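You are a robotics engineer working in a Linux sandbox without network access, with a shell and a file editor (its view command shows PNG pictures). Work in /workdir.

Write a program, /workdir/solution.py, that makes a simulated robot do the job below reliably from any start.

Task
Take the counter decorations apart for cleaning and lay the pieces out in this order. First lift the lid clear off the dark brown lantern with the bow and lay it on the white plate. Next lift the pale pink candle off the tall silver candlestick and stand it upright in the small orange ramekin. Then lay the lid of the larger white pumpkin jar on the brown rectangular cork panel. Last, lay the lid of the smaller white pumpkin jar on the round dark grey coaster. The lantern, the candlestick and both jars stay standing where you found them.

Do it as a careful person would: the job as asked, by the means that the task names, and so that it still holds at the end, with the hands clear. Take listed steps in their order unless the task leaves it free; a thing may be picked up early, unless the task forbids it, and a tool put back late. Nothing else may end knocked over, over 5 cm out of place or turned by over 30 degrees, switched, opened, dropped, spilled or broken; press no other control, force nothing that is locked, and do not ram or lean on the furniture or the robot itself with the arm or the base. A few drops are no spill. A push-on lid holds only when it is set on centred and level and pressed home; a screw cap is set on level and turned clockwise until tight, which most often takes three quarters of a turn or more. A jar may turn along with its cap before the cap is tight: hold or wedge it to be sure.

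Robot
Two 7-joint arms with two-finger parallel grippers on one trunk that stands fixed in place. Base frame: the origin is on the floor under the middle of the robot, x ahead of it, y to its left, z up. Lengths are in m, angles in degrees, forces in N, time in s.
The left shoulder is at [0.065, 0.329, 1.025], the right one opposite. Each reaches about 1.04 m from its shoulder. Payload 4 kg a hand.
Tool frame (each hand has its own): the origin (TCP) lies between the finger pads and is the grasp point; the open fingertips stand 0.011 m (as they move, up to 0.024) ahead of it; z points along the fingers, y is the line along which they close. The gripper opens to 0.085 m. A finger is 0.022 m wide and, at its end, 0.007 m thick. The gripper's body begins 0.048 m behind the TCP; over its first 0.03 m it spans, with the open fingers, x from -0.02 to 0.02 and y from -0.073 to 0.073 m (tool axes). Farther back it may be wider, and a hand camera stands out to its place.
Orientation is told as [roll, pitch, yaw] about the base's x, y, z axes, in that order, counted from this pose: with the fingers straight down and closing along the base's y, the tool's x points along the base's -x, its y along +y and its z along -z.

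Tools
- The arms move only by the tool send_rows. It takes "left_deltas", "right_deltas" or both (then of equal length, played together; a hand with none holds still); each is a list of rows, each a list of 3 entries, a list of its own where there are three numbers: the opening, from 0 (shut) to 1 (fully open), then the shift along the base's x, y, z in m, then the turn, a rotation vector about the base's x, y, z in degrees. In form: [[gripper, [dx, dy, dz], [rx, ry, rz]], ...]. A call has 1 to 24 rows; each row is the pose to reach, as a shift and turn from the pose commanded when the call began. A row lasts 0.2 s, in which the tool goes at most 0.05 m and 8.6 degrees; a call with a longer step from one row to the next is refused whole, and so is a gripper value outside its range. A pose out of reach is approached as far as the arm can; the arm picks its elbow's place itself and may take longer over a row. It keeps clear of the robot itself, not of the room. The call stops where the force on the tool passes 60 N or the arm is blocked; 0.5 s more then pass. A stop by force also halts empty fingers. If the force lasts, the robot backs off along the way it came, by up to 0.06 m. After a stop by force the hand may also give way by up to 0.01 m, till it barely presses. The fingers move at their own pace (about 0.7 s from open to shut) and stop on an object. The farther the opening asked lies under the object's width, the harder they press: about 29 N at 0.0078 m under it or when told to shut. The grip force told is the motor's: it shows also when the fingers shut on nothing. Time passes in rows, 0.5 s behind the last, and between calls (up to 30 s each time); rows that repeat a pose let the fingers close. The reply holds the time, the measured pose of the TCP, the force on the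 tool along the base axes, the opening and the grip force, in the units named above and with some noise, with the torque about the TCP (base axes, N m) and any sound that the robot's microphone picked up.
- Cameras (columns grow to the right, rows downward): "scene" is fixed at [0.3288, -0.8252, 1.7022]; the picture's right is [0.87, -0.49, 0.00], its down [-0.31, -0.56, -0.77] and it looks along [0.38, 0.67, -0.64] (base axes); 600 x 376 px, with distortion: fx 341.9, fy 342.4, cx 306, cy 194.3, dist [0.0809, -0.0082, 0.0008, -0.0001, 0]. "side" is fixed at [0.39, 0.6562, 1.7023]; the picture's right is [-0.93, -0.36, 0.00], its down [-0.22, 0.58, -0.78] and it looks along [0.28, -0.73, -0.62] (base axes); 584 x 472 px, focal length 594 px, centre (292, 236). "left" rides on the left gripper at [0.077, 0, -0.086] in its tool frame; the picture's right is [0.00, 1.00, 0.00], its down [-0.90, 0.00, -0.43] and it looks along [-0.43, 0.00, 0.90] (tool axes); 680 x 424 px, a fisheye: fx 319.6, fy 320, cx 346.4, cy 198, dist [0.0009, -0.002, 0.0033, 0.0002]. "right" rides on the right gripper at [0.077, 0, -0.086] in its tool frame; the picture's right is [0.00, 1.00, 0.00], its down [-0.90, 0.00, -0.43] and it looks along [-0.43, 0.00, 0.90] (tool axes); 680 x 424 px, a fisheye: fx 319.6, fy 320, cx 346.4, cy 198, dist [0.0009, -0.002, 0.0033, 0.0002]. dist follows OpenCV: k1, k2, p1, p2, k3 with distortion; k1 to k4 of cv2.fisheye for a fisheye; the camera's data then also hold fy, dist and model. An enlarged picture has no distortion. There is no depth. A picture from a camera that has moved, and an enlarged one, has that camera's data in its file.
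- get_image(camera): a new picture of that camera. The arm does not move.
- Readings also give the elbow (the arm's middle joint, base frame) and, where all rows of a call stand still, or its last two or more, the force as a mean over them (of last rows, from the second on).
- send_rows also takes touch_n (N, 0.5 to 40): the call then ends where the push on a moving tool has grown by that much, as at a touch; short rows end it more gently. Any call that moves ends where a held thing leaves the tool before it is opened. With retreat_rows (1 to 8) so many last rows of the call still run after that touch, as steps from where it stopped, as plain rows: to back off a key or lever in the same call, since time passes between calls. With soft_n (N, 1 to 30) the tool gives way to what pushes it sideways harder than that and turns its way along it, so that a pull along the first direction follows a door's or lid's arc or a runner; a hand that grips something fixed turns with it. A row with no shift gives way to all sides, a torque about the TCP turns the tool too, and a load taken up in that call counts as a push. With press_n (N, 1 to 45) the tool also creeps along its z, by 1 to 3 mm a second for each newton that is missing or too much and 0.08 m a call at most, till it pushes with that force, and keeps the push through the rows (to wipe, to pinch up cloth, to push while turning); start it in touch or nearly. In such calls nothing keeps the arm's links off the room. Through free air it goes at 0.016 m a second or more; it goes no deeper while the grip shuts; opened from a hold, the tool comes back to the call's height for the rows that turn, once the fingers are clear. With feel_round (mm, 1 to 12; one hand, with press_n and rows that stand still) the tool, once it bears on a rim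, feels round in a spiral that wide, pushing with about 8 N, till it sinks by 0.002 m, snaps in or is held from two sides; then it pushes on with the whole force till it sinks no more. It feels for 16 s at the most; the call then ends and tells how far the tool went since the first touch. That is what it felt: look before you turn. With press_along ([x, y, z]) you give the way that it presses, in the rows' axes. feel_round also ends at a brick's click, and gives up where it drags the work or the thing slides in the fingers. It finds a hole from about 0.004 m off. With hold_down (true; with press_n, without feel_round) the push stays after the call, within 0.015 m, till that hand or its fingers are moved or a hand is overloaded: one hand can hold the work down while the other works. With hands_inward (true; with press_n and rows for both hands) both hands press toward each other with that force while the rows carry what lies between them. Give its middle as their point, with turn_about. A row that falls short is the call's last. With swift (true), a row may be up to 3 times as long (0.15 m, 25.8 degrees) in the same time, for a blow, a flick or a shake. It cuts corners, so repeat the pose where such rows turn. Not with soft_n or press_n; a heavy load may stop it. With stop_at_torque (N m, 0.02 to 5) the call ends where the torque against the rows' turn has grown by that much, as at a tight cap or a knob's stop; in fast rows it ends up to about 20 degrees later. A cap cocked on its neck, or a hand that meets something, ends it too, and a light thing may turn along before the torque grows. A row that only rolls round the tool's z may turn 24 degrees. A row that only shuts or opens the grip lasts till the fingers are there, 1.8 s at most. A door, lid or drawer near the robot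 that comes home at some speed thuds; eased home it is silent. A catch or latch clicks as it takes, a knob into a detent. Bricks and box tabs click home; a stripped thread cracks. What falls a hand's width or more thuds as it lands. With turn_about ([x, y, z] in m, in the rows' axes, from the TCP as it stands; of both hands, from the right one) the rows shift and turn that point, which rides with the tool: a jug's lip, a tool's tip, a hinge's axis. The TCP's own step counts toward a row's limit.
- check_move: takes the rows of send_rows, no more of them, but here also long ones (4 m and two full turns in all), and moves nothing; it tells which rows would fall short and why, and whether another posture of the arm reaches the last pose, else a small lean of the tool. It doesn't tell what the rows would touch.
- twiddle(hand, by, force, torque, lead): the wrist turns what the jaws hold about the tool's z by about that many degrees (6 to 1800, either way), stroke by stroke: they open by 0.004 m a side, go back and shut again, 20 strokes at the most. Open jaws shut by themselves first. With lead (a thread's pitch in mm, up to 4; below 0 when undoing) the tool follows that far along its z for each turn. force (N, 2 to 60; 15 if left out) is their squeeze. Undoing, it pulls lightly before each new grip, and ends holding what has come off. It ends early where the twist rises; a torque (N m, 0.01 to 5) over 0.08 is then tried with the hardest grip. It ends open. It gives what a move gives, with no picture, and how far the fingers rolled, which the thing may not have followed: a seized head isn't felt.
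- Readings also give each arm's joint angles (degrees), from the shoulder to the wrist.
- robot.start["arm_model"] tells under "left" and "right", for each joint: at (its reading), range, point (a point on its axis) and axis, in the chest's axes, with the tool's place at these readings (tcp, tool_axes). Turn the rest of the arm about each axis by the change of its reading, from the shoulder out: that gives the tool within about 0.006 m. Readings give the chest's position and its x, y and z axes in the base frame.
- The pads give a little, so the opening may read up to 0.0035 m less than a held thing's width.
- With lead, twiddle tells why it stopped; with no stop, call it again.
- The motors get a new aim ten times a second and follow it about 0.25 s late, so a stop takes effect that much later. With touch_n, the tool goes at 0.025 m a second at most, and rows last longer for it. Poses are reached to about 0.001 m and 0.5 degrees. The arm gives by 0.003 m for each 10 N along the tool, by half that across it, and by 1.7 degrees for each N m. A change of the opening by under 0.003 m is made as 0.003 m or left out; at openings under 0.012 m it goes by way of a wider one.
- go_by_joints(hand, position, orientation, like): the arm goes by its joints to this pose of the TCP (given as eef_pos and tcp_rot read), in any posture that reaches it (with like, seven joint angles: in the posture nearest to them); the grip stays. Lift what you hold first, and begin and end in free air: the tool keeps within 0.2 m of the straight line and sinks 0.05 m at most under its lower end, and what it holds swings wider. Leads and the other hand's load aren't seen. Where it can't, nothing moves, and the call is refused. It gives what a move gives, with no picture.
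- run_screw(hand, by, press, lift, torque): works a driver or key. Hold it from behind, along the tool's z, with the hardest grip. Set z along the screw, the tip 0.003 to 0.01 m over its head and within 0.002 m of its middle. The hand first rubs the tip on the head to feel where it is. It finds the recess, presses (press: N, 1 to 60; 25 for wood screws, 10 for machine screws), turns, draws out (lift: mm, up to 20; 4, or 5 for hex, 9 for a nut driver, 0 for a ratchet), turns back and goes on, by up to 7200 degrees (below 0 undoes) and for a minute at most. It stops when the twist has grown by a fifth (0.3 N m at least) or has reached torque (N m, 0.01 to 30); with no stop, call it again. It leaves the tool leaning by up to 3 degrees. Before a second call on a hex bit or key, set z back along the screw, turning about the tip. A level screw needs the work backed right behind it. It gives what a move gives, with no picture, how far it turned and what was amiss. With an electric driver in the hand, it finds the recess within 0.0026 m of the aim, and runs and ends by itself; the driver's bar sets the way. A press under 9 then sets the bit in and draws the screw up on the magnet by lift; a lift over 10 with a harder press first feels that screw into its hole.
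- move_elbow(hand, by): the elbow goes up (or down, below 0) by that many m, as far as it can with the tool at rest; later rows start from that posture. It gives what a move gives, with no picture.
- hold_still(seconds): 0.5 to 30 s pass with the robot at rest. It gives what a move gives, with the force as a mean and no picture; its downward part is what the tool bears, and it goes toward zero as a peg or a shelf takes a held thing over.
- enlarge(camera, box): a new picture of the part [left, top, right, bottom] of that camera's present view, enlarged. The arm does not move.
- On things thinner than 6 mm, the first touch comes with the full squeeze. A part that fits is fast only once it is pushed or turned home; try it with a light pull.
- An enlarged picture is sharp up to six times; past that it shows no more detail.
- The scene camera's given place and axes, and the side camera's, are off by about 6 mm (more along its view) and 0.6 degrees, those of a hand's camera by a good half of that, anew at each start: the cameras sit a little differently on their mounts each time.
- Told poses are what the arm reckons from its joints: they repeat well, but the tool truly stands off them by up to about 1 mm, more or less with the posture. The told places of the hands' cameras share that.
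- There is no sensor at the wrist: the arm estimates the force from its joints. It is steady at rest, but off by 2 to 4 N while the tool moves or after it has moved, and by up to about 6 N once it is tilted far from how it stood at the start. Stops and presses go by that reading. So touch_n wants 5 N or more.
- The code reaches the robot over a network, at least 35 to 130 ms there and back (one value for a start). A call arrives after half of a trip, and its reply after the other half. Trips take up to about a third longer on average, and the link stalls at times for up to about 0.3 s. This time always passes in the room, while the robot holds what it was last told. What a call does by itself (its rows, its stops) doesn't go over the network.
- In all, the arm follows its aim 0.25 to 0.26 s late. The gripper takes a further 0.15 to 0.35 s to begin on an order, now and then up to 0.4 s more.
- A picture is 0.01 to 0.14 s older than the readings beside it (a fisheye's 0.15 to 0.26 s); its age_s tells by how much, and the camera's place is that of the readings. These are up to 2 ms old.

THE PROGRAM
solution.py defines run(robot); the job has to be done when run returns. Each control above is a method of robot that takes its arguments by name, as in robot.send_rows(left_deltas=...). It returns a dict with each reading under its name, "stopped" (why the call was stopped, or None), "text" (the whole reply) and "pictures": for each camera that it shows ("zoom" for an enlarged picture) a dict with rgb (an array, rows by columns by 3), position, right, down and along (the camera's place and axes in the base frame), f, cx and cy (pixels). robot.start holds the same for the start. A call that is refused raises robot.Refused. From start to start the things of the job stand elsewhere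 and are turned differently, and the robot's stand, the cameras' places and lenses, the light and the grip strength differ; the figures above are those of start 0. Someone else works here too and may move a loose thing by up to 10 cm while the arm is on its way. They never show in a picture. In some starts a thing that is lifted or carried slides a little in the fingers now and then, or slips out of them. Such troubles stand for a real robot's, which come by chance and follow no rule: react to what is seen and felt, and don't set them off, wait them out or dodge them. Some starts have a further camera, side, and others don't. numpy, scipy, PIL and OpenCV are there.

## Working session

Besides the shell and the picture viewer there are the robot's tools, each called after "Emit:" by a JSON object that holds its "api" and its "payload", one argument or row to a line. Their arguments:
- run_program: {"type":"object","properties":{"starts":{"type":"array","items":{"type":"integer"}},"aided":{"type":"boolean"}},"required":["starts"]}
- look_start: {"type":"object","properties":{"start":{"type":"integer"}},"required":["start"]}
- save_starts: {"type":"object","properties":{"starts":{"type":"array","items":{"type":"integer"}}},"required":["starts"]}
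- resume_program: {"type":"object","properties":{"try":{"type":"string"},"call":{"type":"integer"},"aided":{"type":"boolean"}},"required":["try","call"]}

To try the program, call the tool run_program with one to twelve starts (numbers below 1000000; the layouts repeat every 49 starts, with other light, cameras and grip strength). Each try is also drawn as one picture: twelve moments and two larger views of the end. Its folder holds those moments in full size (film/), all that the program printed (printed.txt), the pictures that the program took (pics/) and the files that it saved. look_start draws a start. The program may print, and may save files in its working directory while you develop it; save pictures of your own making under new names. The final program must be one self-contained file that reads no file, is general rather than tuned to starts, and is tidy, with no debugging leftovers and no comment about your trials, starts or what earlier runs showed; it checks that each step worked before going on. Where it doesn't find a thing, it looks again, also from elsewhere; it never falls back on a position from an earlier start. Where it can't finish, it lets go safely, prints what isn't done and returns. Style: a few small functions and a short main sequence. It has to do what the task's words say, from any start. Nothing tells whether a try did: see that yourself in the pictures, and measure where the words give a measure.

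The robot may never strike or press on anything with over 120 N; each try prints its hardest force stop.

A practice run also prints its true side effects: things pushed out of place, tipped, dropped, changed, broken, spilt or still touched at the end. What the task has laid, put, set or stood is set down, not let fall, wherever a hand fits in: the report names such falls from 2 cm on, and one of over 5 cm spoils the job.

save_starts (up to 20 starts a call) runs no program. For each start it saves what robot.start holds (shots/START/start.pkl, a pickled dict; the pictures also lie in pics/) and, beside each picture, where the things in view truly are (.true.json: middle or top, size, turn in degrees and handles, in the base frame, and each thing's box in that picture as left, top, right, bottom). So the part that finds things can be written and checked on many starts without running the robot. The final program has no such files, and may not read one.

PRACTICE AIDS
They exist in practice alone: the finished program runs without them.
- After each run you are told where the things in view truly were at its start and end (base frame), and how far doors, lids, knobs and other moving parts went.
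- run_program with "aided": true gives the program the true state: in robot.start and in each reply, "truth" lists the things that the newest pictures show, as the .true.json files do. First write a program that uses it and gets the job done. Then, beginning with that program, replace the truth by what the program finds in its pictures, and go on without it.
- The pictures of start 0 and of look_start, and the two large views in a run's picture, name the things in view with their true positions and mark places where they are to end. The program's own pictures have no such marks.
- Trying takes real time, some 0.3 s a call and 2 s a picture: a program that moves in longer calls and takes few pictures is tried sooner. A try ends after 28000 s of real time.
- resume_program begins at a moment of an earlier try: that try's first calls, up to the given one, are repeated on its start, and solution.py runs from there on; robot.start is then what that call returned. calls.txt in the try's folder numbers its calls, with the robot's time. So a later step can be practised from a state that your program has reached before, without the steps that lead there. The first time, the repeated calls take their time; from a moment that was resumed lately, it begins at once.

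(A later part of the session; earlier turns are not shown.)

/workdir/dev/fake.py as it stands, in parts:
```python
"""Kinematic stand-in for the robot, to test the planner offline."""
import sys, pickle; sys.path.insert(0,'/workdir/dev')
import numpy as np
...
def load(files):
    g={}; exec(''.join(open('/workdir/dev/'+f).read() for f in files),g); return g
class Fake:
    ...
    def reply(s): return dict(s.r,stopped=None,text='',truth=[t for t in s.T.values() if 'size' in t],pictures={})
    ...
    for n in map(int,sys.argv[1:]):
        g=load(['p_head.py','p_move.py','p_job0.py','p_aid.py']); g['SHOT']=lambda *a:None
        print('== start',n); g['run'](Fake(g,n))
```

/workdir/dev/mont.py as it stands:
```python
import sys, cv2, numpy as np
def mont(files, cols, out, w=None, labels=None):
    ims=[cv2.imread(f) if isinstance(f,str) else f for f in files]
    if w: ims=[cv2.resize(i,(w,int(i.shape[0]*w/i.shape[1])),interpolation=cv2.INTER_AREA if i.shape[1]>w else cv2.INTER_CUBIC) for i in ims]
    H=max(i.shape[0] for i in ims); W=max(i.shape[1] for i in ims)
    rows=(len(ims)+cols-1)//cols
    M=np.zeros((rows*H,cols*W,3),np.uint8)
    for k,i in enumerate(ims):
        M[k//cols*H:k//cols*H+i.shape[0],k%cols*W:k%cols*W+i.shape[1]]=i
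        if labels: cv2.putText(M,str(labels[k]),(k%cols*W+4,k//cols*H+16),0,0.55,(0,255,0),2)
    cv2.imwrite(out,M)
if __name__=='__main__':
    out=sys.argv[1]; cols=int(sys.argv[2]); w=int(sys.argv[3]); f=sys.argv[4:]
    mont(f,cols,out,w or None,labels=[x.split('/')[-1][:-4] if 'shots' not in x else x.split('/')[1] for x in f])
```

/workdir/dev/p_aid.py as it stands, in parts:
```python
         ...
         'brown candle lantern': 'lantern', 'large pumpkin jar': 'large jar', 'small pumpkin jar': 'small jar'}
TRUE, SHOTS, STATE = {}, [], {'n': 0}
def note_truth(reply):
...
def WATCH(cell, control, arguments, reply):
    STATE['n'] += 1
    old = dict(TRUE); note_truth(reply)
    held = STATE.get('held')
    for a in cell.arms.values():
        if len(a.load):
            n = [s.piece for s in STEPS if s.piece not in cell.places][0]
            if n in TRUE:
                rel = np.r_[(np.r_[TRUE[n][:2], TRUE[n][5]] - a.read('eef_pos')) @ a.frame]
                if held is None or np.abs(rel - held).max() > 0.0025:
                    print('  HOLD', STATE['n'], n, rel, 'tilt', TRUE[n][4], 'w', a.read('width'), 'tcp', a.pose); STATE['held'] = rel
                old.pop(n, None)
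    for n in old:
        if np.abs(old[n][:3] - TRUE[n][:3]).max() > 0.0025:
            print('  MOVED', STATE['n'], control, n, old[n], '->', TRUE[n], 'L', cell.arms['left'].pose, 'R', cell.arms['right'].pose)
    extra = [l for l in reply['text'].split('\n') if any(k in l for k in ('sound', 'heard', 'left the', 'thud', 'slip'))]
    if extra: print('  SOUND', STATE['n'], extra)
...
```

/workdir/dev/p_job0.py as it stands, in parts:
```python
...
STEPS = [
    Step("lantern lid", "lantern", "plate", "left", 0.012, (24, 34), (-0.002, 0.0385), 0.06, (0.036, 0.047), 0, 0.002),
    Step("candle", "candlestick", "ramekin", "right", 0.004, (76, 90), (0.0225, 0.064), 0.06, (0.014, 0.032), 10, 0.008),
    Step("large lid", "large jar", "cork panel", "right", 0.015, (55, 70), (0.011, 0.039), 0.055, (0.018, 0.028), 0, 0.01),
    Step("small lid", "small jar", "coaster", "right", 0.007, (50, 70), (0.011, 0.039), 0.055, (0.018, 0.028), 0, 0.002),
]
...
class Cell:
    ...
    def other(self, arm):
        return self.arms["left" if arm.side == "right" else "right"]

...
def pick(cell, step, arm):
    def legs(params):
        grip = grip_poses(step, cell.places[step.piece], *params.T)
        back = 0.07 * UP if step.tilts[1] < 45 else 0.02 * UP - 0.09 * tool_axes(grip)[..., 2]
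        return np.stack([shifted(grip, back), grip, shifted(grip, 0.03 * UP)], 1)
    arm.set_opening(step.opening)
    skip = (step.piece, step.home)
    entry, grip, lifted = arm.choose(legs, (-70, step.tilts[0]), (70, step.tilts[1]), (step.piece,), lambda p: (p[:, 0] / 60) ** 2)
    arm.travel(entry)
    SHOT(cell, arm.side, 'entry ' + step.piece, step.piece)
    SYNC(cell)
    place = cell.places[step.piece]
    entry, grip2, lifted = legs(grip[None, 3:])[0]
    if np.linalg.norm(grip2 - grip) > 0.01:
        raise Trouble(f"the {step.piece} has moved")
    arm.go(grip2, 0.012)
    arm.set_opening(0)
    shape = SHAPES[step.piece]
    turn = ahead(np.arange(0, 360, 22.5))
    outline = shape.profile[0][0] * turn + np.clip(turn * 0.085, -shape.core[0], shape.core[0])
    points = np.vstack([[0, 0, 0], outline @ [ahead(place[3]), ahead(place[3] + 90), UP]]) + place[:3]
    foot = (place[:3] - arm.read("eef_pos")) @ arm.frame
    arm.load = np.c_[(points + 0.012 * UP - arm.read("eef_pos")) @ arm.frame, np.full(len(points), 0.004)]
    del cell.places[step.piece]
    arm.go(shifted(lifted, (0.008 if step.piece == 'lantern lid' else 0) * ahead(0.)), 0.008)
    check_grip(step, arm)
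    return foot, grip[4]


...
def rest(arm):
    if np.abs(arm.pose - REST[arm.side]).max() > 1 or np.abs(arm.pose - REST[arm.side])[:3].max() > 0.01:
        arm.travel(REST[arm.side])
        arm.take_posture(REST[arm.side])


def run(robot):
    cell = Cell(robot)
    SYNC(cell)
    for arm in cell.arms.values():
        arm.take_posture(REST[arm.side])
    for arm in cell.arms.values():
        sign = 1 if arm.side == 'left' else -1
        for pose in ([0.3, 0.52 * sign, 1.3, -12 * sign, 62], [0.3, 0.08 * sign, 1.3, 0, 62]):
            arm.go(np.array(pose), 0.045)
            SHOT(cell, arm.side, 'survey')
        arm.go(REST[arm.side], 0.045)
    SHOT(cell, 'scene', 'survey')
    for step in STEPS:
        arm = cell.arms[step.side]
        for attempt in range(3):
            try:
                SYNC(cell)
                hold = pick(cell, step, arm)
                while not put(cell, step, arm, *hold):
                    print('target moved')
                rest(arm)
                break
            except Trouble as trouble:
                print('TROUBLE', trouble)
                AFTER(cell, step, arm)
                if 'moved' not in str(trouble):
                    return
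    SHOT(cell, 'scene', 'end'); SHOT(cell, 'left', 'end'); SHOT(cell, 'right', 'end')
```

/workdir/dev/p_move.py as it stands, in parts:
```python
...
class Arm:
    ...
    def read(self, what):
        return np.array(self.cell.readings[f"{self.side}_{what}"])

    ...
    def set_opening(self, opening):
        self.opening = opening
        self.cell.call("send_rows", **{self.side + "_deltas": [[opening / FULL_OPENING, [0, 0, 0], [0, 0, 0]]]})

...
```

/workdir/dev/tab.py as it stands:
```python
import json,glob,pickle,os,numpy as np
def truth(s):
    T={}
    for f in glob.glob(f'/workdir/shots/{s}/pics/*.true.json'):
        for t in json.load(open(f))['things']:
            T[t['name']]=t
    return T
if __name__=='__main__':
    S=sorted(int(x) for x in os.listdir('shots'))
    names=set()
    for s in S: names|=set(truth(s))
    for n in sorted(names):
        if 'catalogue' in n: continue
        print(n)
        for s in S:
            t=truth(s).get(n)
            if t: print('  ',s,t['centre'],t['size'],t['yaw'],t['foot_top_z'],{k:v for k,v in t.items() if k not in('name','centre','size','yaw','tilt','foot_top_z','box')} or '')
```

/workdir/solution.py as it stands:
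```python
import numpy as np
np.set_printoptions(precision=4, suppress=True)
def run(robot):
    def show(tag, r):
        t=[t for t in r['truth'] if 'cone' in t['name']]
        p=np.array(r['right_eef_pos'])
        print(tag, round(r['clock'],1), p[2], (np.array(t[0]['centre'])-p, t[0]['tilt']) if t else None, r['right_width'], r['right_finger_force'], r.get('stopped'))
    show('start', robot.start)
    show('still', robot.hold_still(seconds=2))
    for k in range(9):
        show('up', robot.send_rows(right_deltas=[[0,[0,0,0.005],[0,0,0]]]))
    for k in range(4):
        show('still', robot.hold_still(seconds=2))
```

```bash
cd /workdir; python3 - <<'EOF'
import re
s=open('dev/p_job0.py').read()
s=s.replace("(0.0225, 0.064)","(0.0225, 0.051)")
s=s.replace("(0.008 if step.piece == 'lantern lid' else 0)","(0.016 if step.piece == 'lantern lid' else 0)")
s=s.replace("""                if 'moved' not in str(trouble):
                    return""","""                if 'moved' not in str(trouble):
                    if arm.read('width') > 0.005 and len(arm.load): return
                    arm.load = arm.load[:0]
                    arm.set_opening(0.05)
                    try:
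                        rest(cell.other(arm)); rest(arm)
                    except Trouble as t:
                        print('TROUBLE2', t); return
                    break""")
open('dev/p_job0.py','w').write(s)
s=open('dev/p_aid.py').read()
if 'LOG =' not in s:
    s=s.replace("TRUE, SHOTS","LOG = open('log.txt', 'w', buffering=1)\n_print = print\ndef print(*a): _print(*a, file=LOG)\nTRUE, SHOTS",1)
s=s.replace("n = [s.piece for s in STEPS if s.piece not in cell.places][0]","n = ([s.piece for s in STEPS if s.piece not in cell.places] + [0])[0]")
s=s.replace("print('  HOLD', STATE['n'], n,","print('  HOLD', STATE['n'], reply['clock'], n,")
s=s.replace("print('  MOVED', STATE['n'], control","print('  MOVED', STATE['n'], reply['clock'], control")
open('dev/p_aid.py','w').write(s)
EOF
cat dev/p_head.py dev/p_move.py dev/p_job0.py dev/p_aid.py > solution.py; cd /tmp && OMP_NUM_THREADS=1 python3 - <<'EOF'
import sys; sys.path.insert(0,'/workdir/dev')
import fake
fake.Fake.reply0=fake.Fake.reply
fake.Fake.reply=lambda s: dict(s.reply0(),clock=0)
for n in (21,5):
    g=fake.load(['p_head.py','p_move.py','p_job0.py','p_aid.py']); g['SHOT']=lambda *a:None
    g['run'](fake.Fake(g,n)); print(''.join(l for l in open('log.txt') if 'choose' in l or 'TROUBLE' in l))
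EOF
```

```text
choose 9 left [ 0.6187  0.2     1.226  -0.3881 24.    ] gap 0.031 cpu 1
choose 13 left [ 0.5987 -0.02    0.991  -1.8175 24.    ] gap 0.020 cpu 2
choose 14 right [ 0.5224 -0.2377  1.053  70.3789 69.    ] gap 0.078 cpu 3
choose 25 right [ 0.6222  0.3718  1.3122 40.1838 76.    ] gap 0.045 cpu 6
choose 29 right [ 0.9489  0.0593  0.9863 -0.1771 76.2773] gap 0.011 cpu 7
choose 30 left [  0.7759   0.288    1.1769 -53.8171  57.4204] gap 0.037 cpu 8
choose 42 right [ 0.8734 -0.1296  1.1875 -3.7579 69.1381] gap 0.038 cpu 12
choose 46 right [  0.6133  -0.2082   0.9875 -24.7627  69.1381] gap 0.023 cpu 12
choose 47 left [  0.5205  -0.0175   1.0459 -62.669   69.    ] gap 0.036 cpu 14
choose 58 right [ 0.8444 -0.3449  1.1683 -1.2815 66.212 ] gap 0.042 cpu 16
choose 62 right [ 0.5649 -0.3418  0.9803 46.1995 66.212 ] gap 0.007 cpu 18
choose 63 left [  0.4081  -0.1926   1.0375 -41.8989  69.    ] gap 0.108 cpu 20

choose 9 left [ 0.6671  0.1501  1.226  -1.7199 27.5757] gap 0.027 cpu 23
choose 13 left [ 0.6472 -0.0696  0.991  -6.2953 27.5756] gap 0.020 cpu 24
choose 14 right [ 0.5783 -0.2968  1.0578 72.4681 69.    ] gap 0.064 cpu 25
choose 25 right [ 0.6722  0.3211  1.3117 27.7183 77.4349] gap 0.047 cpu 27
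choose 29 right [ 0.8335  0.2214  0.9857 73.1457 82.6627] gap 0.003 cpu 28
choose 30 left [  0.6718   0.4576   1.1382 -54.4496  60.4599] gap 0.078 cpu 29
choose 42 right [ 0.9236 -0.1804  1.1876  3.6332 68.5862] gap 0.036 cpu 31
choose 46 right [  0.6642  -0.2588   0.9876 -20.8772  68.5862] gap 0.023 cpu 32
choose 47 left [  0.5719  -0.0717   1.0428 -62.4823  69.    ] gap 0.037 cpu 33
choose 58 right [ 0.8957 -0.3945  1.1694 -6.0666 62.5816] gap 0.042 cpu 37
choose 62 right [  0.7262  -0.4609   0.9814 -15.1903  62.5819] gap 0.015 cpu 39
choose 63 left [  0.7083  -0.1194   1.1604 -86.3811  65.0229] gap 0.033 cpu 40
```

Emit:
{"api": "run_program", "payload": {
  "starts": [50,51,52,53,55,56,57,58,59,60,61,62],
  "aided": true
}}

```text
start 50: the program ran to its end; ended at 227 s after 109 calls; force stops 0; side effects: none; picture: runs/009_start50/film.png
truly, at the start (base frame, m): lantern lid middle [0.62, 0.15, 1.154], turned -90.0 degrees; side plate middle [0.6, -0.07, 0.925], turned -90.0 degrees; mauve cone candle middle [0.62, 0.32, 1.265], turned -90.0 degrees; orange ramekin middle [0.976, 0.044, 0.938], turned -114.0 degrees; large pumpkin jar lid middle [0.88, -0.18, 1.131], turned -90.0 degrees; blistered cork panel middle [0.62, -0.26, 0.922], turned 0.0 degrees; small pumpkin jar lid middle [0.85, -0.395, 1.111], turned -90.0 degrees; slate coaster middle [0.658, -0.431, 0.918], turned 166.0 degrees; silver candlestick middle [0.62, 0.32, 1.065], turned -90.0 degrees; brown candle lantern middle [0.612, 0.15, 1.057], turned -90.0 degrees; home catalogue middle [0.618, 0.593, 0.991], turned -96.0 degrees; home catalogue middle [0.619, 0.574, 0.952], turned -86.0 degrees; home catalogue middle [0.63, 0.583, 0.979], turned -90.0 degrees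; home catalogue middle [0.632, 0.576, 0.967], turned -89.0 degrees; home catalogue middle [0.624, 0.581, 0.937], turned -86.0 degrees; home catalogue middle [0.62, 0.586, 0.923], turned -95.0 degrees
truly, at the end (base frame, m): lantern lid middle [0.601, -0.07, 0.952], turned -97.0 degrees; side plate middle [0.6, -0.07, 0.925], turned -90.0 degrees; mauve cone candle middle [0.976, 0.041, 0.969], turned -109.0 degrees; orange ramekin middle [0.976, 0.044, 0.938], turned -114.0 degrees; large pumpkin jar lid middle [0.621, -0.26, 0.961], turned -135.0 degrees; blistered cork panel middle [0.62, -0.26, 0.922], turned 0.0 degrees; small pumpkin jar lid middle [0.657, -0.43, 0.953], turned -84.0 degrees; slate coaster middle [0.658, -0.431, 0.918], turned 166.0 degrees; silver candlestick middle [0.62, 0.32, 1.065], turned -90.0 degrees
truly, parts that move: sewing basket lid turns from 0 (shut) to 100 (open) degrees: -0 at the start, -0 to -0 on the way, -0 at the end; baking cabinet top drawer slides from 0 (shut) to 420 (open) mm: 0 at the start, 0 to 0 on the way, 0 at the end

start 51: the program ran to its end; ended at 212 s after 101 calls; force stops 0; side effects: pumpkin jar lid was dropped, not set down; picture: runs/009_start51/film.png
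truly, at the start (base frame, m): lantern lid middle [0.67, 0.25, 1.154], turned -90.0 degrees; side plate middle [0.65, 0.03, 0.925], turned -90.0 degrees; mauve cone candle middle [0.67, 0.42, 1.265], turned -90.0 degrees; orange ramekin middle [0.826, 0.223, 0.938], turned 163.0 degrees; large pumpkin jar lid middle [0.93, -0.08, 1.131], turned -90.0 degrees; blistered cork panel middle [0.67, -0.16, 0.922], turned 0.0 degrees; small pumpkin jar lid middle [0.9, -0.295, 1.111], turned -90.0 degrees; slate coaster middle [0.717, -0.339, 0.918], turned -73.0 degrees; brown candle lantern middle [0.662, 0.25, 1.057], turned -90.0 degrees; silver candlestick middle [0.67, 0.42, 1.065], turned -90.0 degrees; sewing basket lid middle [0.679, -0.59, 1.094], turned to -0.0 degrees (shut 0.0, open 100.0); wicker sewing basket middle [0.68, -0.59, 0.997], turned -90.0 degrees
truly, at the end (base frame, m): lantern lid middle [0.65, 0.03, 0.952], turned -90.0 degrees; side plate middle [0.65, 0.03, 0.925], turned -90.0 degrees; mauve cone candle middle [0.83, 0.222, 0.969], turned -65.0 degrees; orange ramekin middle [0.826, 0.223, 0.938], turned 163.0 degrees; large pumpkin jar lid middle [0.649, -0.197, 0.954], turned 73.0 degrees; blistered cork panel middle [0.67, -0.16, 0.922], turned 0.0 degrees; small pumpkin jar lid middle [0.718, -0.339, 0.953], turned -95.0 degrees; slate coaster middle [0.717, -0.338, 0.918], turned -73.0 degrees
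truly, parts that move: sewing basket lid turns from 0 (shut) to 100 (open) degrees: -0 at the start, -0 to -0 on the way, -0 at the end; baking cabinet top drawer slides from 0 (shut) to 420 (open) mm: 0 at the start, 0 to 0 on the way, 0 at the end

start 52: the program ran to its end; ended at 223 s after 108 calls; force stops 0; side effects: none; picture: runs/009_start52/film.png
truly, at the start (base frame, m): lantern lid middle [0.62, 0.2, 1.154], turned -90.0 degrees; side plate middle [0.6, -0.02, 0.925], turned -90.0 degrees; mauve cone candle middle [0.62, 0.37, 1.265], turned -90.0 degrees; orange ramekin middle [0.826, 0.132, 0.938], turned 0.0 degrees; large pumpkin jar lid middle [0.88, -0.13, 1.131], turned -90.0 degrees; blistered cork panel middle [0.62, -0.21, 0.922], turned 0.0 degrees; small pumpkin jar lid middle [0.85, -0.345, 1.111], turned -90.0 degrees; slate coaster middle [0.569, -0.355, 0.918], turned -169.0 degrees; silver candlestick middle [0.62, 0.37, 1.065], turned -90.0 degrees; brown candle lantern middle [0.612, 0.2, 1.057], turned -90.0 degrees; sewing basket lid middle [0.629, -0.64, 1.094], turned to -0.0 degrees (shut 0.0, open 100.0); home catalogue middle [0.618, 0.643, 0.991], turned -96.0 degrees; home catalogue middle [0.619, 0.624, 0.952], turned -86.0 degrees; home catalogue middle [0.63, 0.633, 0.979], turned -90.0 degrees; home catalogue middle [0.632, 0.626, 0.967], turned -89.0 degrees; wicker sewing basket middle [0.63, -0.64, 0.997], turned -90.0 degrees
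truly, at the end (base frame, m): lantern lid middle [0.603, -0.021, 0.952], turned -93.0 degrees; side plate middle [0.6, -0.02, 0.925], turned -91.0 degrees; mauve cone candle middle [0.826, 0.132, 0.969], turned -93.0 degrees; orange ramekin middle [0.826, 0.132, 0.938], turned 0.0 degrees; large pumpkin jar lid middle [0.621, -0.208, 0.961], turned -109.0 degrees; blistered cork panel middle [0.62, -0.21, 0.922], turned 0.0 degrees; small pumpkin jar lid middle [0.567, -0.353, 0.953], turned -43.0 degrees; slate coaster middle [0.568, -0.355, 0.918], turned -169.0 degrees; silver candlestick middle [0.62, 0.37, 1.065], turned -90.0 degrees
truly, parts that move: sewing basket lid turns from 0 (shut) to 100 (open) degrees: -0 at the start, -0 to -0 on the way, -0 at the end; baking cabinet top drawer slides from 0 (shut) to 420 (open) mm: 0 at the start, 0 to 0 on the way, 0 at the end

start 53: the program ran to its end; ended at 223 s after 106 calls; force stops 0; side effects: lantern lid was dropped, not set down; lantern lid was let fall 14 cm into its place; picture: runs/009_start53/film.png
truly, at the start (base frame, m): lantern lid middle [0.62, 0.15, 1.154], turned -90.0 degrees; side plate middle [0.554, -0.067, 0.925], turned 4.0 degrees; mauve cone candle middle [0.62, 0.32, 1.265], turned -90.0 degrees; orange ramekin middle [0.789, 0.068, 0.938], turned -156.0 degrees; large pumpkin jar lid middle [0.88, -0.18, 1.131], turned -90.0 degrees; blistered cork panel middle [0.62, -0.26, 0.922], turned 0.0 degrees; small pumpkin jar lid middle [0.85, -0.395, 1.111], turned -90.0 degrees; slate coaster middle [0.595, -0.401, 0.918], turned -45.0 degrees; silver candlestick middle [0.62, 0.32, 1.065], turned -90.0 degrees; brown candle lantern middle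 [0.612, 0.15, 1.057], turned -90.0 degrees; home catalogue middle [0.618, 0.593, 0.991], turned -96.0 degrees; home catalogue middle [0.619, 0.574, 0.952], turned -86.0 degrees; home catalogue middle [0.63, 0.583, 0.979], turned -90.0 degrees; home catalogue middle [0.632, 0.576, 0.967], turned -89.0 degrees; home catalogue middle [0.624, 0.581, 0.937], turned -86.0 degrees; home catalogue middle [0.62, 0.586, 0.923], turned -95.0 degrees
truly, at the end (base frame, m): lantern lid middle [0.554, -0.07, 0.952], turned -94.0 degrees; side plate middle [0.554, -0.067, 0.925], turned 4.0 degrees; mauve cone candle middle [0.79, 0.068, 0.969], turned -64.0 degrees; orange ramekin middle [0.789, 0.068, 0.938], turned -156.0 degrees; large pumpkin jar lid middle [0.621, -0.256, 0.961], turned -128.0 degrees; blistered cork panel middle [0.62, -0.26, 0.922], turned 0.0 degrees; small pumpkin jar lid middle [0.593, -0.397, 0.953], turned -39.0 degrees; slate coaster middle [0.595, -0.401, 0.918], turned -45.0 degrees; silver candlestick middle [0.62, 0.32, 1.065], turned -90.0 degrees
truly, parts that move: sewing basket lid turns from 0 (shut) to 100 (open) degrees: -0 at the start, -0 to -0 on the way, -0 at the end; baking cabinet top drawer slides from 0 (shut) to 420 (open) mm: 0 at the start, 0 to 0 on the way, 0 at the end

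start 55: the program ran to its end; ended at 202 s after 99 calls; force stops 0; side effects: lantern lid was let fall 3 cm into its place; picture: runs/009_start55/film.png
truly, at the start (base frame, m): lantern lid middle [0.62, 0.2, 1.154], turned -90.0 degrees; side plate middle [0.556, 0.01, 0.925], turned -1.0 degrees; mauve cone candle middle [0.62, 0.37, 1.265], turned -90.0 degrees; orange ramekin middle [0.954, 0.066, 0.938], turned 34.0 degrees; large pumpkin jar lid middle [0.88, -0.13, 1.131], turned -90.0 degrees; blistered cork panel middle [0.587, -0.182, 0.922], turned 2.0 degrees; small pumpkin jar lid middle [0.85, -0.345, 1.111], turned -90.0 degrees; slate coaster middle [0.66, -0.373, 0.918], turned 141.0 degrees; silver candlestick middle [0.62, 0.37, 1.065], turned -90.0 degrees; brown candle lantern middle [0.612, 0.2, 1.057], turned -90.0 degrees; sewing basket lid middle [0.629, -0.64, 1.094], turned to -0.0 degrees (shut 0.0, open 100.0); home catalogue middle [0.618, 0.643, 0.991], turned -96.0 degrees; home catalogue middle [0.619, 0.624, 0.952], turned -86.0 degrees; home catalogue middle [0.63, 0.633, 0.979], turned -90.0 degrees; home catalogue middle [0.632, 0.626, 0.967], turned -89.0 degrees; wicker sewing basket middle [0.63, -0.64, 0.997], turned -90.0 degrees
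truly, at the end (base frame, m): lantern lid middle [0.636, 0.2, 1.154], turned -91.0 degrees; side plate middle [0.556, 0.01, 0.925], turned -1.0 degrees; mauve cone candle middle [0.956, 0.066, 0.969], turned -132.0 degrees; orange ramekin middle [0.954, 0.066, 0.938], turned 34.0 degrees; large pumpkin jar lid middle [0.588, -0.181, 0.961], turned -110.0 degrees; blistered cork panel middle [0.587, -0.182, 0.922], turned 2.0 degrees; small pumpkin jar lid middle [0.657, -0.371, 0.953], turned -64.0 degrees; slate coaster middle [0.66, -0.373, 0.918], turned 141.0 degrees; silver candlestick middle [0.62, 0.37, 1.065], turned -90.0 degrees
truly, parts that move: sewing basket lid turns from 0 (shut) to 100 (open) degrees: -0 at the start, -0 to -0 on the way, -0 at the end; baking cabinet top drawer slides from 0 (shut) to 420 (open) mm: 0 at the start, 0 to 0 on the way, 0 at the end

start 56: the program ran to its end; ended at 230 s after 109 calls; force stops 0; side effects: none; picture: runs/009_start56/film.png
truly, at the start (base frame, m): lantern lid middle [0.67, 0.25, 1.154], turned -90.0 degrees; side plate middle [0.65, 0.03, 0.925], turned -90.0 degrees; mauve cone candle middle [0.67, 0.42, 1.265], turned -90.0 degrees; orange ramekin middle [0.817, 0.183, 0.938], turned 2.0 degrees; large pumpkin jar lid middle [0.93, -0.08, 1.131], turned -90.0 degrees; blistered cork panel middle [0.67, -0.16, 0.922], turned 0.0 degrees; small pumpkin jar lid middle [0.9, -0.295, 1.111], turned -90.0 degrees; slate coaster middle [0.637, -0.384, 0.918], turned -109.0 degrees; brown candle lantern middle [0.662, 0.25, 1.057], turned -90.0 degrees; silver candlestick middle [0.67, 0.42, 1.065], turned -90.0 degrees; sewing basket lid middle [0.679, -0.59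, 1.094], turned to -0.0 degrees (shut 0.0, open 100.0); wicker sewing basket middle [0.68, -0.59, 0.997], turned -90.0 degrees
truly, at the end (base frame, m): lantern lid middle [0.65, 0.03, 0.952], turned -90.0 degrees; side plate middle [0.65, 0.03, 0.925], turned -90.0 degrees; mauve cone candle middle [0.816, 0.183, 0.969], turned -63.0 degrees; orange ramekin middle [0.817, 0.183, 0.938], turned 2.0 degrees; large pumpkin jar lid middle [0.672, -0.157, 0.961], turned -103.0 degrees; blistered cork panel middle [0.67, -0.16, 0.922], turned 0.0 degrees; small pumpkin jar lid middle [0.639, -0.381, 0.953], turned -126.0 degrees; slate coaster middle [0.637, -0.384, 0.918], turned -109.0 degrees
truly, parts that move: sewing basket lid turns from 0 (shut) to 100 (open) degrees: -0 at the start, -0 to -0 on the way, -0 at the end; baking cabinet top drawer slides from 0 (shut) to 420 (open) mm: 0 at the start, 0 to 0 on the way, 0 at the end

start 57: the program ran to its end; ended at 218 s after 110 calls; force stops 0; side effects: none; picture: runs/009_start57/film.png
truly, at the start (base frame, m): lantern lid middle [0.67, 0.25, 1.154], turned -90.0 degrees; side plate middle [0.65, 0.03, 0.925], turned -90.0 degrees; mauve cone candle middle [0.67, 0.42, 1.265], turned -90.0 degrees; orange ramekin middle [0.955, 0.12, 0.938], turned -48.0 degrees; large pumpkin jar lid middle [0.93, -0.08, 1.131], turned -90.0 degrees; blistered cork panel middle [0.67, -0.16, 0.922], turned 0.0 degrees; small pumpkin jar lid middle [0.9, -0.295, 1.111], turned -90.0 degrees; slate coaster middle [0.611, -0.349, 0.918], turned 28.0 degrees; brown candle lantern middle [0.662, 0.25, 1.057], turned -90.0 degrees; silver candlestick middle [0.67, 0.42, 1.065], turned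 -90.0 degrees; sewing basket lid middle [0.679, -0.59, 1.094], turned to -0.0 degrees (shut 0.0, open 100.0); wicker sewing basket middle [0.68, -0.59, 0.997], turned -90.0 degrees
truly, at the end (base frame, m): lantern lid middle [0.652, 0.031, 0.952], turned -89.0 degrees; side plate middle [0.65, 0.03, 0.925], turned -90.0 degrees; mauve cone candle middle [0.952, 0.121, 0.969], turned -126.0 degrees; orange ramekin middle [0.955, 0.12, 0.938], turned -48.0 degrees; large pumpkin jar lid middle [0.671, -0.16, 0.961], turned -98.0 degrees; blistered cork panel middle [0.67, -0.16, 0.922], turned 0.0 degrees; small pumpkin jar lid middle [0.613, -0.347, 0.953], turned -126.0 degrees; slate coaster middle [0.611, -0.349, 0.918], turned 28.0 degrees
truly, parts that move: sewing basket lid turns from 0 (shut) to 100 (open) degrees: -0 at the start, -0 to -0 on the way, -0 at the end; baking cabinet top drawer slides from 0 (shut) to 420 (open) mm: 0 at the start, 0 to 0 on the way, 0 at the end

start 58: the program crashed; ended at 105 s after 50 calls; force stops 0; side effects: stick candle is still touched; picture: runs/009_start58/film.png
truly, at the start (base frame, m): lantern lid middle [0.67, 0.25, 1.154], turned -90.0 degrees; side plate middle [0.65, 0.03, 0.925], turned -90.0 degrees; mauve cone candle middle [0.67, 0.42, 1.265], turned -90.0 degrees; orange ramekin middle [0.958, 0.117, 0.938], turned -71.0 degrees; large pumpkin jar lid middle [0.93, -0.08, 1.131], turned -90.0 degrees; blistered cork panel middle [0.67, -0.16, 0.922], turned 0.0 degrees; small pumpkin jar lid middle [0.9, -0.295, 1.111], turned -90.0 degrees; slate coaster middle [0.637, -0.386, 0.918], turned -178.0 degrees; brown candle lantern middle [0.662, 0.25, 1.057],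 turned -90.0 degrees; silver candlestick middle [0.67, 0.42, 1.065], turned -90.0 degrees; sewing basket lid middle [0.679, -0.59, 1.094], turned to -0.0 degrees (shut 0.0, open 100.0); wicker sewing basket middle [0.68, -0.59, 0.997], turned -90.0 degrees
truly, at the end (base frame, m): lantern lid middle [0.651, 0.03, 0.952], turned -90.0 degrees; side plate middle [0.65, 0.03, 0.925], turned -90.0 degrees; mauve cone candle middle [0.964, 0.12, 1.037], turned -124.0 degrees; orange ramekin middle [0.958, 0.117, 0.938], turned -71.0 degrees; large pumpkin jar lid middle [0.93, -0.08, 1.131], turned -90.0 degrees; blistered cork panel middle [0.67, -0.16, 0.922], turned 0.0 degrees; small pumpkin jar lid middle [0.9, -0.295, 1.111], turned -90.0 degrees; slate coaster middle [0.637, -0.386, 0.918], turned -178.0 degrees; ribbed green jar middle [1.02, 0.28, 1.027], turned -90.0 degrees; potpourri jar middle [0.86, 0.455, 1.0], turned -90.0 degrees; large pumpkin jar middle [0.93, -0.08, 1.007], turned -90.0 degrees; silver candlestick middle [0.67, 0.42, 1.065], turned -90.0 degrees; brown candle lantern middle [0.662, 0.25, 1.057], turned -90.0 degrees; lantern candle middle [0.67, 0.25, 0.991], turned -100.0 degrees; home catalogue middle [0.682, 0.676, 0.967], turned -89.0 degrees; home catalogue middle [0.68, 0.683, 0.979], turned -90.0 degrees
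truly, parts that move: sewing basket lid turns from 0 (shut) to 100 (open) degrees: -0 at the start, -0 to -0 on the way, -0 at the end; baking cabinet top drawer slides from 0 (shut) to 420 (open) mm: 0 at the start, 0 to 0 on the way, 0 at the end
Traceback (most recent call last):
  File "solution.py", line 424, in run
    while not put(cell, step, arm, *hold):
              ~~~^^^^^^^^^^^^^^^^^^^^^^^^
  File "solution.py", line 387, in put
    SHOT(cell, watcher.side, 'watch hover ' + step.target, step.target)
    ~~~~^^^^^^^^^^^^^^^^^^^^^^^^^^^^^^^^^^^^^^^^^^^^^^^^^^^^^^^^^^^^^^^
  File "solution.py", line 498, in SHOT
    pic = cell.call('get_image', camera=cam)['pictures'][cam]
          ~~~~~~~~~^^^^^^^^^^^^^^^^^^^^^^^^^
  File "solution.py", line 280, in call
    WATCH(self, control, arguments, reply)
    ~~~~~^^^^^^^^^^^^^^^^^^^^^^^^^^^^^^^^^
  File "solution.py", line 470, in WATCH
    print('  HOLD', STATE['n'], reply['clock'], n, rel, 'tilt', TRUE[n][4], 'w', a.read('width'), 'tcp', a.pose); STATE['held'] = rel
                                ~~~~~^^^^^^^^^
KeyError: 'clock'

start 59: the program ran to its end; ended at 200 s after 100 calls; force stops 0; side effects: lantern lid was dropped, not set down; picture: runs/009_start59/film.png
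truly, at the start (base frame, m): lantern lid middle [0.62, 0.2, 1.154], turned -90.0 degrees; side plate middle [0.555, -0.046, 0.925], turned 92.0 degrees; mauve cone candle middle [0.62, 0.37, 1.265], turned -90.0 degrees; orange ramekin middle [0.836, 0.167, 0.938], turned -97.0 degrees; large pumpkin jar lid middle [0.88, -0.13, 1.131], turned -90.0 degrees; blistered cork panel middle [0.579, -0.24, 0.922], turned 178.0 degrees; small pumpkin jar lid middle [0.85, -0.345, 1.111], turned -90.0 degrees; slate coaster middle [0.675, -0.388, 0.918], turned -48.0 degrees; silver candlestick middle [0.62, 0.37, 1.065], turned -90.0 degrees; brown candle lantern middle [0.612, 0.2, 1.057], turned -90.0 degrees; sewing basket lid middle [0.629, -0.64, 1.094], turned to -0.0 degrees (shut 0.0, open 100.0); home catalogue middle [0.618, 0.643, 0.991], turned -96.0 degrees; home catalogue middle [0.619, 0.624, 0.952], turned -86.0 degrees; home catalogue middle [0.63, 0.633, 0.979], turned -90.0 degrees; home catalogue middle [0.632, 0.626, 0.967], turned -89.0 degrees; wicker sewing basket middle [0.63, -0.64, 0.997], turned -90.0 degrees
truly, at the end (base frame, m): lantern lid middle [0.642, -0.142, 0.942], turned -89.0 degrees; side plate middle [0.554, -0.046, 0.925], turned 90.0 degrees; mauve cone candle middle [0.835, 0.167, 0.969], turned -79.0 degrees; orange ramekin middle [0.836, 0.167, 0.938], turned -97.0 degrees; large pumpkin jar lid middle [0.574, -0.244, 0.972], turned -123.0 degrees; blistered cork panel middle [0.579, -0.241, 0.922], turned 178.0 degrees; small pumpkin jar lid middle [0.675, -0.386, 0.953], turned -83.0 degrees; slate coaster middle [0.675, -0.388, 0.918], turned -48.0 degrees; silver candlestick middle [0.62, 0.37, 1.065], turned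 -90.0 degrees
truly, parts that move: sewing basket lid turns from 0 (shut) to 100 (open) degrees: -0 at the start, -0 to -0 on the way, -0 at the end; baking cabinet top drawer slides from 0 (shut) to 420 (open) mm: 0 at the start, 0 to 0 on the way, 0 at the end

start 60: the program ran to its end; ended at 215 s after 109 calls; force stops 0; side effects: none; picture: runs/009_start60/film.png
truly, at the start (base frame, m): lantern lid middle [0.62, 0.2, 1.154], turned -90.0 degrees; side plate middle [0.573, 0.003, 0.925], turned -177.0 degrees; mauve cone candle middle [0.62, 0.37, 1.265], turned -90.0 degrees; orange ramekin middle [0.772, 0.221, 0.938], turned 104.0 degrees; large pumpkin jar lid middle [0.88, -0.13, 1.131], turned -90.0 degrees; blistered cork panel middle [0.62, -0.21, 0.922], turned 0.0 degrees; small pumpkin jar lid middle [0.85, -0.345, 1.111], turned -90.0 degrees; slate coaster middle [0.657, -0.414, 0.918], turned -104.0 degrees; silver candlestick middle [0.62, 0.37, 1.065], turned -90.0 degrees; brown candle lantern middle [0.612, 0.2, 1.057], turned -90.0 degrees; sewing basket lid middle [0.629, -0.64, 1.094], turned to -0.0 degrees (shut 0.0, open 100.0); home catalogue middle [0.618, 0.643, 0.991], turned -96.0 degrees; home catalogue middle [0.619, 0.624, 0.952], turned -86.0 degrees; home catalogue middle [0.63, 0.633, 0.979], turned -90.0 degrees; home catalogue middle [0.632, 0.626, 0.967], turned -89.0 degrees; wicker sewing basket middle [0.63, -0.64, 0.997], turned -90.0 degrees
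truly, at the end (base frame, m): lantern lid middle [0.574, 0.001, 0.952], turned -87.0 degrees; side plate middle [0.573, 0.003, 0.925], turned -177.0 degrees; mauve cone candle middle [0.777, 0.221, 0.969], turned -54.0 degrees; orange ramekin middle [0.772, 0.221, 0.938], turned 104.0 degrees; large pumpkin jar lid middle [0.622, -0.208, 0.961], turned -108.0 degrees; blistered cork panel middle [0.62, -0.21, 0.922], turned 0.0 degrees; small pumpkin jar lid middle [0.658, -0.412, 0.953], turned -111.0 degrees; slate coaster middle [0.657, -0.414, 0.918], turned -104.0 degrees; silver candlestick middle [0.62, 0.37, 1.065], turned -90.0 degrees
truly, parts that move: sewing basket lid turns from 0 (shut) to 100 (open) degrees: -0 at the start, -0 to -0 on the way, -0 at the end; baking cabinet top drawer slides from 0 (shut) to 420 (open) mm: 0 at the start, 0 to 0 on the way, 0 at the end

start 61: the program ran to its end; ended at 215 s after 109 calls; force stops 0; side effects: none; picture: runs/009_start61/film.png
truly, at the start (base frame, m): lantern lid middle [0.62, 0.2, 1.154], turned -90.0 degrees; side plate middle [0.609, -0.005, 0.925], turned 94.0 degrees; mauve cone candle middle [0.62, 0.37, 1.265], turned -90.0 degrees; orange ramekin middle [0.769, 0.276, 0.938], turned 75.0 degrees; large pumpkin jar lid middle [0.88, -0.13, 1.131], turned -90.0 degrees; blistered cork panel middle [0.571, -0.215, 0.922], turned 12.0 degrees; small pumpkin jar lid middle [0.85, -0.345, 1.111], turned -90.0 degrees; slate coaster middle [0.614, -0.394, 0.918], turned 14.0 degrees; silver candlestick middle [0.62, 0.37, 1.065], turned -90.0 degrees; brown candle lantern middle [0.612, 0.2, 1.057], turned -90.0 degrees; sewing basket lid middle [0.629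, -0.64, 1.094], turned to -0.0 degrees (shut 0.0, open 100.0); home catalogue middle [0.618, 0.643, 0.991], turned -96.0 degrees; home catalogue middle [0.619, 0.624, 0.952], turned -86.0 degrees; home catalogue middle [0.63, 0.633, 0.979], turned -90.0 degrees; home catalogue middle [0.632, 0.626, 0.967], turned -89.0 degrees; wicker sewing basket middle [0.63, -0.64, 0.997], turned -90.0 degrees
truly, at the end (base frame, m): lantern lid middle [0.609, -0.006, 0.952], turned -86.0 degrees; side plate middle [0.609, -0.005, 0.925], turned 94.0 degrees; mauve cone candle middle [0.77, 0.275, 0.969], turned -52.0 degrees; orange ramekin middle [0.769, 0.276, 0.938], turned 75.0 degrees; large pumpkin jar lid middle [0.572, -0.213, 0.961], turned -117.0 degrees; blistered cork panel middle [0.571, -0.215, 0.922], turned 12.0 degrees; small pumpkin jar lid middle [0.615, -0.393, 0.953], turned -123.0 degrees; slate coaster middle [0.614, -0.394, 0.918], turned 14.0 degrees; silver candlestick middle [0.62, 0.37, 1.065], turned -90.0 degrees
truly, parts that move: sewing basket lid turns from 0 (shut) to 100 (open) degrees: -0 at the start, -0 to -0 on the way, -0 at the end; baking cabinet top drawer slides from 0 (shut) to 420 (open) mm: 0 at the start, 0 to 0 on the way, 0 at the end

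start 62: the program ran to its end; ended at 222 s after 108 calls; force stops 0; side effects: none; picture: runs/009_start62/film.png
truly, at the start (base frame, m): lantern lid middle [0.67, 0.2, 1.154], turned -90.0 degrees; side plate middle [0.605, -0.011, 0.925], turned -175.0 degrees; mauve cone candle middle [0.67, 0.37, 1.265], turned -90.0 degrees; orange ramekin middle [0.824, 0.219, 0.938], turned 22.0 degrees; large pumpkin jar lid middle [0.93, -0.13, 1.131], turned -90.0 degrees; blistered cork panel middle [0.67, -0.21, 0.922], turned 0.0 degrees; small pumpkin jar lid middle [0.9, -0.345, 1.111], turned -90.0 degrees; slate coaster middle [0.709, -0.357, 0.918], turned 96.0 degrees; silver candlestick middle [0.67, 0.37, 1.065], turned -90.0 degrees; brown candle lantern middle [0.662, 0.2, 1.057], turned -90.0 degrees; sewing basket lid middle [0.679, -0.64, 1.094], turned to -0.0 degrees (shut 0.0, open 100.0); home catalogue middle [0.668, 0.643, 0.991], turned -96.0 degrees; home catalogue middle [0.669, 0.624, 0.952], turned -86.0 degrees
truly, at the end (base frame, m): lantern lid middle [0.607, -0.012, 0.952], turned -92.0 degrees; side plate middle [0.605, -0.011, 0.925], turned -175.0 degrees; mauve cone candle middle [0.83, 0.216, 0.969], turned -57.0 degrees; orange ramekin middle [0.824, 0.219, 0.938], turned 22.0 degrees; large pumpkin jar lid middle [0.67, -0.209, 0.961], turned -103.0 degrees; blistered cork panel middle [0.67, -0.21, 0.922], turned 0.0 degrees; small pumpkin jar lid middle [0.709, -0.356, 0.953], turned -67.0 degrees; slate coaster middle [0.709, -0.357, 0.918], turned 96.0 degrees
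truly, parts that move: sewing basket lid turns from 0 (shut) to 100 (open) degrees: -0 at the start, -0 to -0 on the way, -0 at the end; baking cabinet top drawer slides from 0 (shut) to 420 (open) mm: 0 at the start, 0 to 0 on the way, 0 at the end
```

```bash
cd /workdir/runs; for s in 50 51 52 53 55 56 57 58 59 60 61 62; do echo "== $s"; grep -E "HOLD|MOVED|SOUND|TROUBLE|after|target" 009_start$s/log.txt | grep -v -E "MOVED.*(large|small) lid .*1\.(1|08) .*1\.(1|08) " | sed -e 's/ tcp \[ */ @/; s/  */ /g; s/ L \[.*//' | awk '/HOLD/{k=$4; if(!(k in seen)){seen[k]=1; if ($4=="lantern" && $0 ~ /tilt [01].0/) next; if ($4=="candle" && $0 ~ /w 0.02[5-6]/) next; if ($4 ~ /large|small/ && $0 ~ /w 0.02[12]/ && $0 ~ /tilt [5-8].0/) next}; if ($0 ~ /w 0.0(39|4[0-9]|5[0-9])/ && $4 != "lantern") next} {print}' | cut -c1-150; done
```

```text
== 50
 HOLD 99 204.4 small lid [-0.0296 -0.0009 0.0194] tilt 0.0 w 0.04 @0.6536 -0.4316 0.9882 11.1776 62.6002]
== 51
 HOLD 68 154.0 large lid [-0.2952 0.0842 -0.062 ] tilt 129.0 w 0.0 @0.8362 -0.1378 1.2116 -6.9938 69.8 ]
 SOUND 68 ['heard: thud', 'stopped in row 4 (right hand): the held thing left the tool; the commanded pose is now the measured one']
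TROUBLE the right arm fell short: stopped in row 4 (right hand): the held thing left the tool; the commanded pose is now the measured one
 HOLD 69 156.6 large lid [-0.304 0.0813 -0.0782] tilt 127.0 w 0.0 @0.8364 -0.1376 1.2118 -6.9814 69.7003]
after large lid [ 0.649 -0.197 0.874 73. 127. 0.954]
== 52
 HOLD 20 47.0 lantern lid [-0.0155 -0.0004 0.0428] tilt 2.0 w 0.0384 @0.5936 -0.0203 1.1614 -4.677 24.2005]
 HOLD 42 87.0 candle [-0.0178 -0.0006 0.0029] tilt 0.0 w 0.0249 @0.6225 0.3715 1.312 40.2059 76.1001]
== 53
 HOLD 25 55.2 lantern lid [-0.0577 0.0034 0.137 ] tilt 1.0 w 0.0 @0.5495 -0.0665 1.1006 -1.2 24.6 ]
 SOUND 25 ['stopped in row 4 (left hand): the held thing left the tool; the commanded pose is now the measured one']
TROUBLE the left arm fell short: stopped in row 4 (left hand): the held thing left the tool; the commanded pose is now the measured one
after lantern lid [ 0.554 -0.07 0.928 -4. 1. 0.952]
 MOVED 62 138.6 send_rows large lid [ 0.88 -0.18 1.1 -90. 0. 1.131] -> [ 0.88 -0.177 1.099 -90. 2. 1.132]
== 55
 SOUND 19 ['stopped in row 5 (left hand): the held thing left the tool; the commanded pose is now the measured one']
TROUBLE the left arm fell short: stopped in row 5 (left hand): the held thing left the tool; the commanded pose is now the measured one
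after lantern lid [ 0.636 0.2 1.132 -1. 0. 1.154]
 HOLD 32 68.9 candle [-0.0169 0.0026 0.0024] tilt 0.0 w 0.0247 @0.6217 0.3721 1.312 40.697 75.9 ]
 HOLD 33 74.7 candle [-0.0218 0.0021 0.0033] tilt 0.0 w 0.0237 @0.8979 0.0663 1.167 2.4293 76.1022]
== 56
 MOVED 65 147.1 send_rows large lid [ 0.93 -0.08 1.1 -90. 0. 1.131] -> [ 0.93 -0.077 1.099 -89. 3. 1.134]
 MOVED 88 191.7 send_rows small lid [ 0.9 -0.295 1.08 -90. 0. 1.111] -> [ 0.9 -0.291 1.079 -89. 4. 1.114]
== 57
 HOLD 20 49.4 lantern lid [-0.0158 0. 0.0403] tilt 1.0 w 0.04 @0.6408 0.0307 1.1592 0.6735 25.701 ]
 HOLD 44 98.4 candle [-0.0169 0.0003 0.0008] tilt 8.0 w 0.0244 @0.926 0.1167 1.1698 8.2204 80.203 ]
 HOLD 100 201.2 small lid [-0.0297 -0.0025 0.0199] tilt 0.0 w 0.04 @0.6074 -0.3459 0.9884 -38.5393 64.4006]
== 58
== 59
 HOLD 20 46.8 lantern lid [-0.0851 0.1487 0.226 ] tilt 106.0 w 0.0265 @0.6461 0.0498 1.2353 -4.5 28.4 ]
 SOUND 20 ['stopped in row 6 (left hand): the held thing left the tool; the commanded pose is now the measured one']
TROUBLE the left arm fell short: stopped in row 6 (left hand): the held thing left the tool; the commanded pose is now the measured one
 HOLD 21 49.3 lantern lid [-0.1405 0.2073 0.26 ] tilt 173.0 w 0.0 @0.6462 0.0497 1.2355 -4.5 28.4 ]
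after lantern lid [ 0.63 -0.157 0.908 8. 173. 0.94 ]
 HOLD 33 70.6 candle [-0.017 -0. 0.0013] tilt 1.0 w 0.0248 @0.6223 0.3718 1.3118 40.4633 75.8032]
 MOVED 63 134.2 send_rows lantern lid [ 0.63 -0.157 0.908 8. 173. 0.94 ] -> [ 0.632 -0.153 0.906 9. 172. 0.94 ]
 HOLD 65 135.2 large lid [-0.0234 -0.0032 0.014 ] tilt 3.0 w 0.0235 @0.5689 -0.2474 1.0068 -43.6383 69.3444]
 MOVED 65 135.2 send_rows lantern lid [ 0.632 -0.153 0.906 9. 172. 0.94 ] -> [ 0.638 -0.146 0.902 5. 167. 0.941]
 HOLD 66 138.2 large lid [-0.0228 -0.0045 0.0113] tilt 11.0 w 0.0252 @0.5697 -0.2466 0.9972 -43.7365 69.7154]
 MOVED 66 138.2 send_rows lantern lid [ 0.638 -0.146 0.902 5. 167. 0.941] -> [ 0.642 -0.142 0.902 1. 166. 0.942]
== 60
 HOLD 42 86.5 candle [-0.0173 -0.0002 0.0022] tilt 0.0 w 0.0248 @0.6217 0.3722 1.3113 40.397 75.9 ]
 HOLD 76 155.0 large lid [-0.029 -0.0016 0.0191] tilt 0.0 w 0.04 @0.614 -0.2066 0.9948 -23.1745 69.7046]
 HOLD 99 199.1 small lid [-0.028 -0.0012 0.0176] tilt 0.0 w 0.04 @0.6529 -0.4111 0.9857 -23. 66.6 ]
== 61
 HOLD 42 87.0 candle [-0.017 0. 0.0015] tilt 0.0 w 0.0249 @0.622 0.3718 1.3119 40.2305 75.8022]
 HOLD 76 152.6 large lid [-0.0302 -0.0028 0.018 ] tilt 0.0 w 0.04 @0.5652 -0.2123 0.9956 -31.8581 69.3026]
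 HOLD 99 197.6 small lid [-0.0287 -0.0015 0.0188] tilt 0.0 w 0.04 @0.6094 -0.3909 0.9868 -36.0249 66.5003]
== 62
 HOLD 27 59.0 lantern lid [-0.0197 -0.0003 0.0478] tilt 1.0 w 0.0175 @0.6032 -0.0121 1.0036 -2.9 26.6 ]
 SOUND 27 ['stopped in row 2 (left hand): the held thing left the tool; the commanded pose is now the measured one']
TROUBLE the left arm fell short: stopped in row 2 (left hand): the held thing left the tool; the commanded pose is now the measured one
after lantern lid [ 0.607 -0.012 0.928 -2. 1. 0.952]
 HOLD 43 96.3 candle [-0.0147 0.0015 -0.0013] tilt 2.0 w 0.0255 @0.7984 0.1152 1.1225 73.5867 83.7047]
```

```bash
cd /workdir; python3 - <<'EOF'
import sys,pickle,cv2,numpy as np; sys.path.insert(0,'dev')
from tab import truth
from mont import mont
T=truth(3)
for n in T:
    if 'lid' in n or 'lantern' in n or 'cone' in n: print(T[n])
ims=[]
import glob
for s,k in ((59,'06'),(59,'07'),(53,'08'),(53,'07'),(50,'09'),(50,'10')):
    d=pickle.load(open(f'runs/009_start{s}/shot_{k}.pkl','rb')); print(s,k,d['cam'],d['tag'])
    ims.append(cv2.imdecode(d['pic']['png'],1)[:,:,::-1].copy())
mont(ims,2,'dev/m1.png')
EOF
```

```text
{'name': 'lantern lid', 'centre': [0.62, 0.2, 1.154], 'size': [0.12, 0.12, 0.045], 'yaw': -90.0, 'tilt': 0, 'foot_top_z': [1.132, 1.177], 'box': [146, 426, 163, 442]}
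{'name': 'mauve cone candle', 'centre': [0.62, 0.37, 1.265], 'size': [0.036, 0.036, 0.1], 'yaw': -90.0, 'tilt': 0, 'foot_top_z': [1.215, 1.315]}
{'name': 'large pumpkin jar lid', 'centre': [0.88, -0.13, 1.131], 'size': [0.134, 0.134, 0.061], 'yaw': -90.0, 'tilt': 0, 'foot_top_z': [1.1, 1.161]}
{'name': 'small pumpkin jar lid', 'centre': [0.85, -0.345, 1.111], 'size': [0.115, 0.115, 0.061], 'yaw': -90.0, 'tilt': 0, 'foot_top_z': [1.08, 1.141], 'box': [11, 375, 65, 442]}
{'name': 'brown candle lantern', 'centre': [0.612, 0.2, 1.057], 'size': [0.15, 0.136, 0.285], 'yaw': -90.0, 'tilt': 0, 'foot_top_z': [0.915, 1.2], 'box': [83, 263, 310, 506]}
{'name': 'sewing basket lid', 'centre': [0.629, -0.64, 1.094], 'handles': [[0.62, -0.64, 1.147]], 'moves': 'turns', 'axis': [0.0, 1.0, 0.0], 'pivot': [0.718, -0.64, 1.083], 'now': -0.0, 'shut_open': [0.0, 100.0]}
59 06 left entry lantern lid
59 07 scene after trouble
53 08 right watch entry plate
53 07 left carry lantern lid
50 09 scene watch entry plate
50 10 right watch hover plate
```

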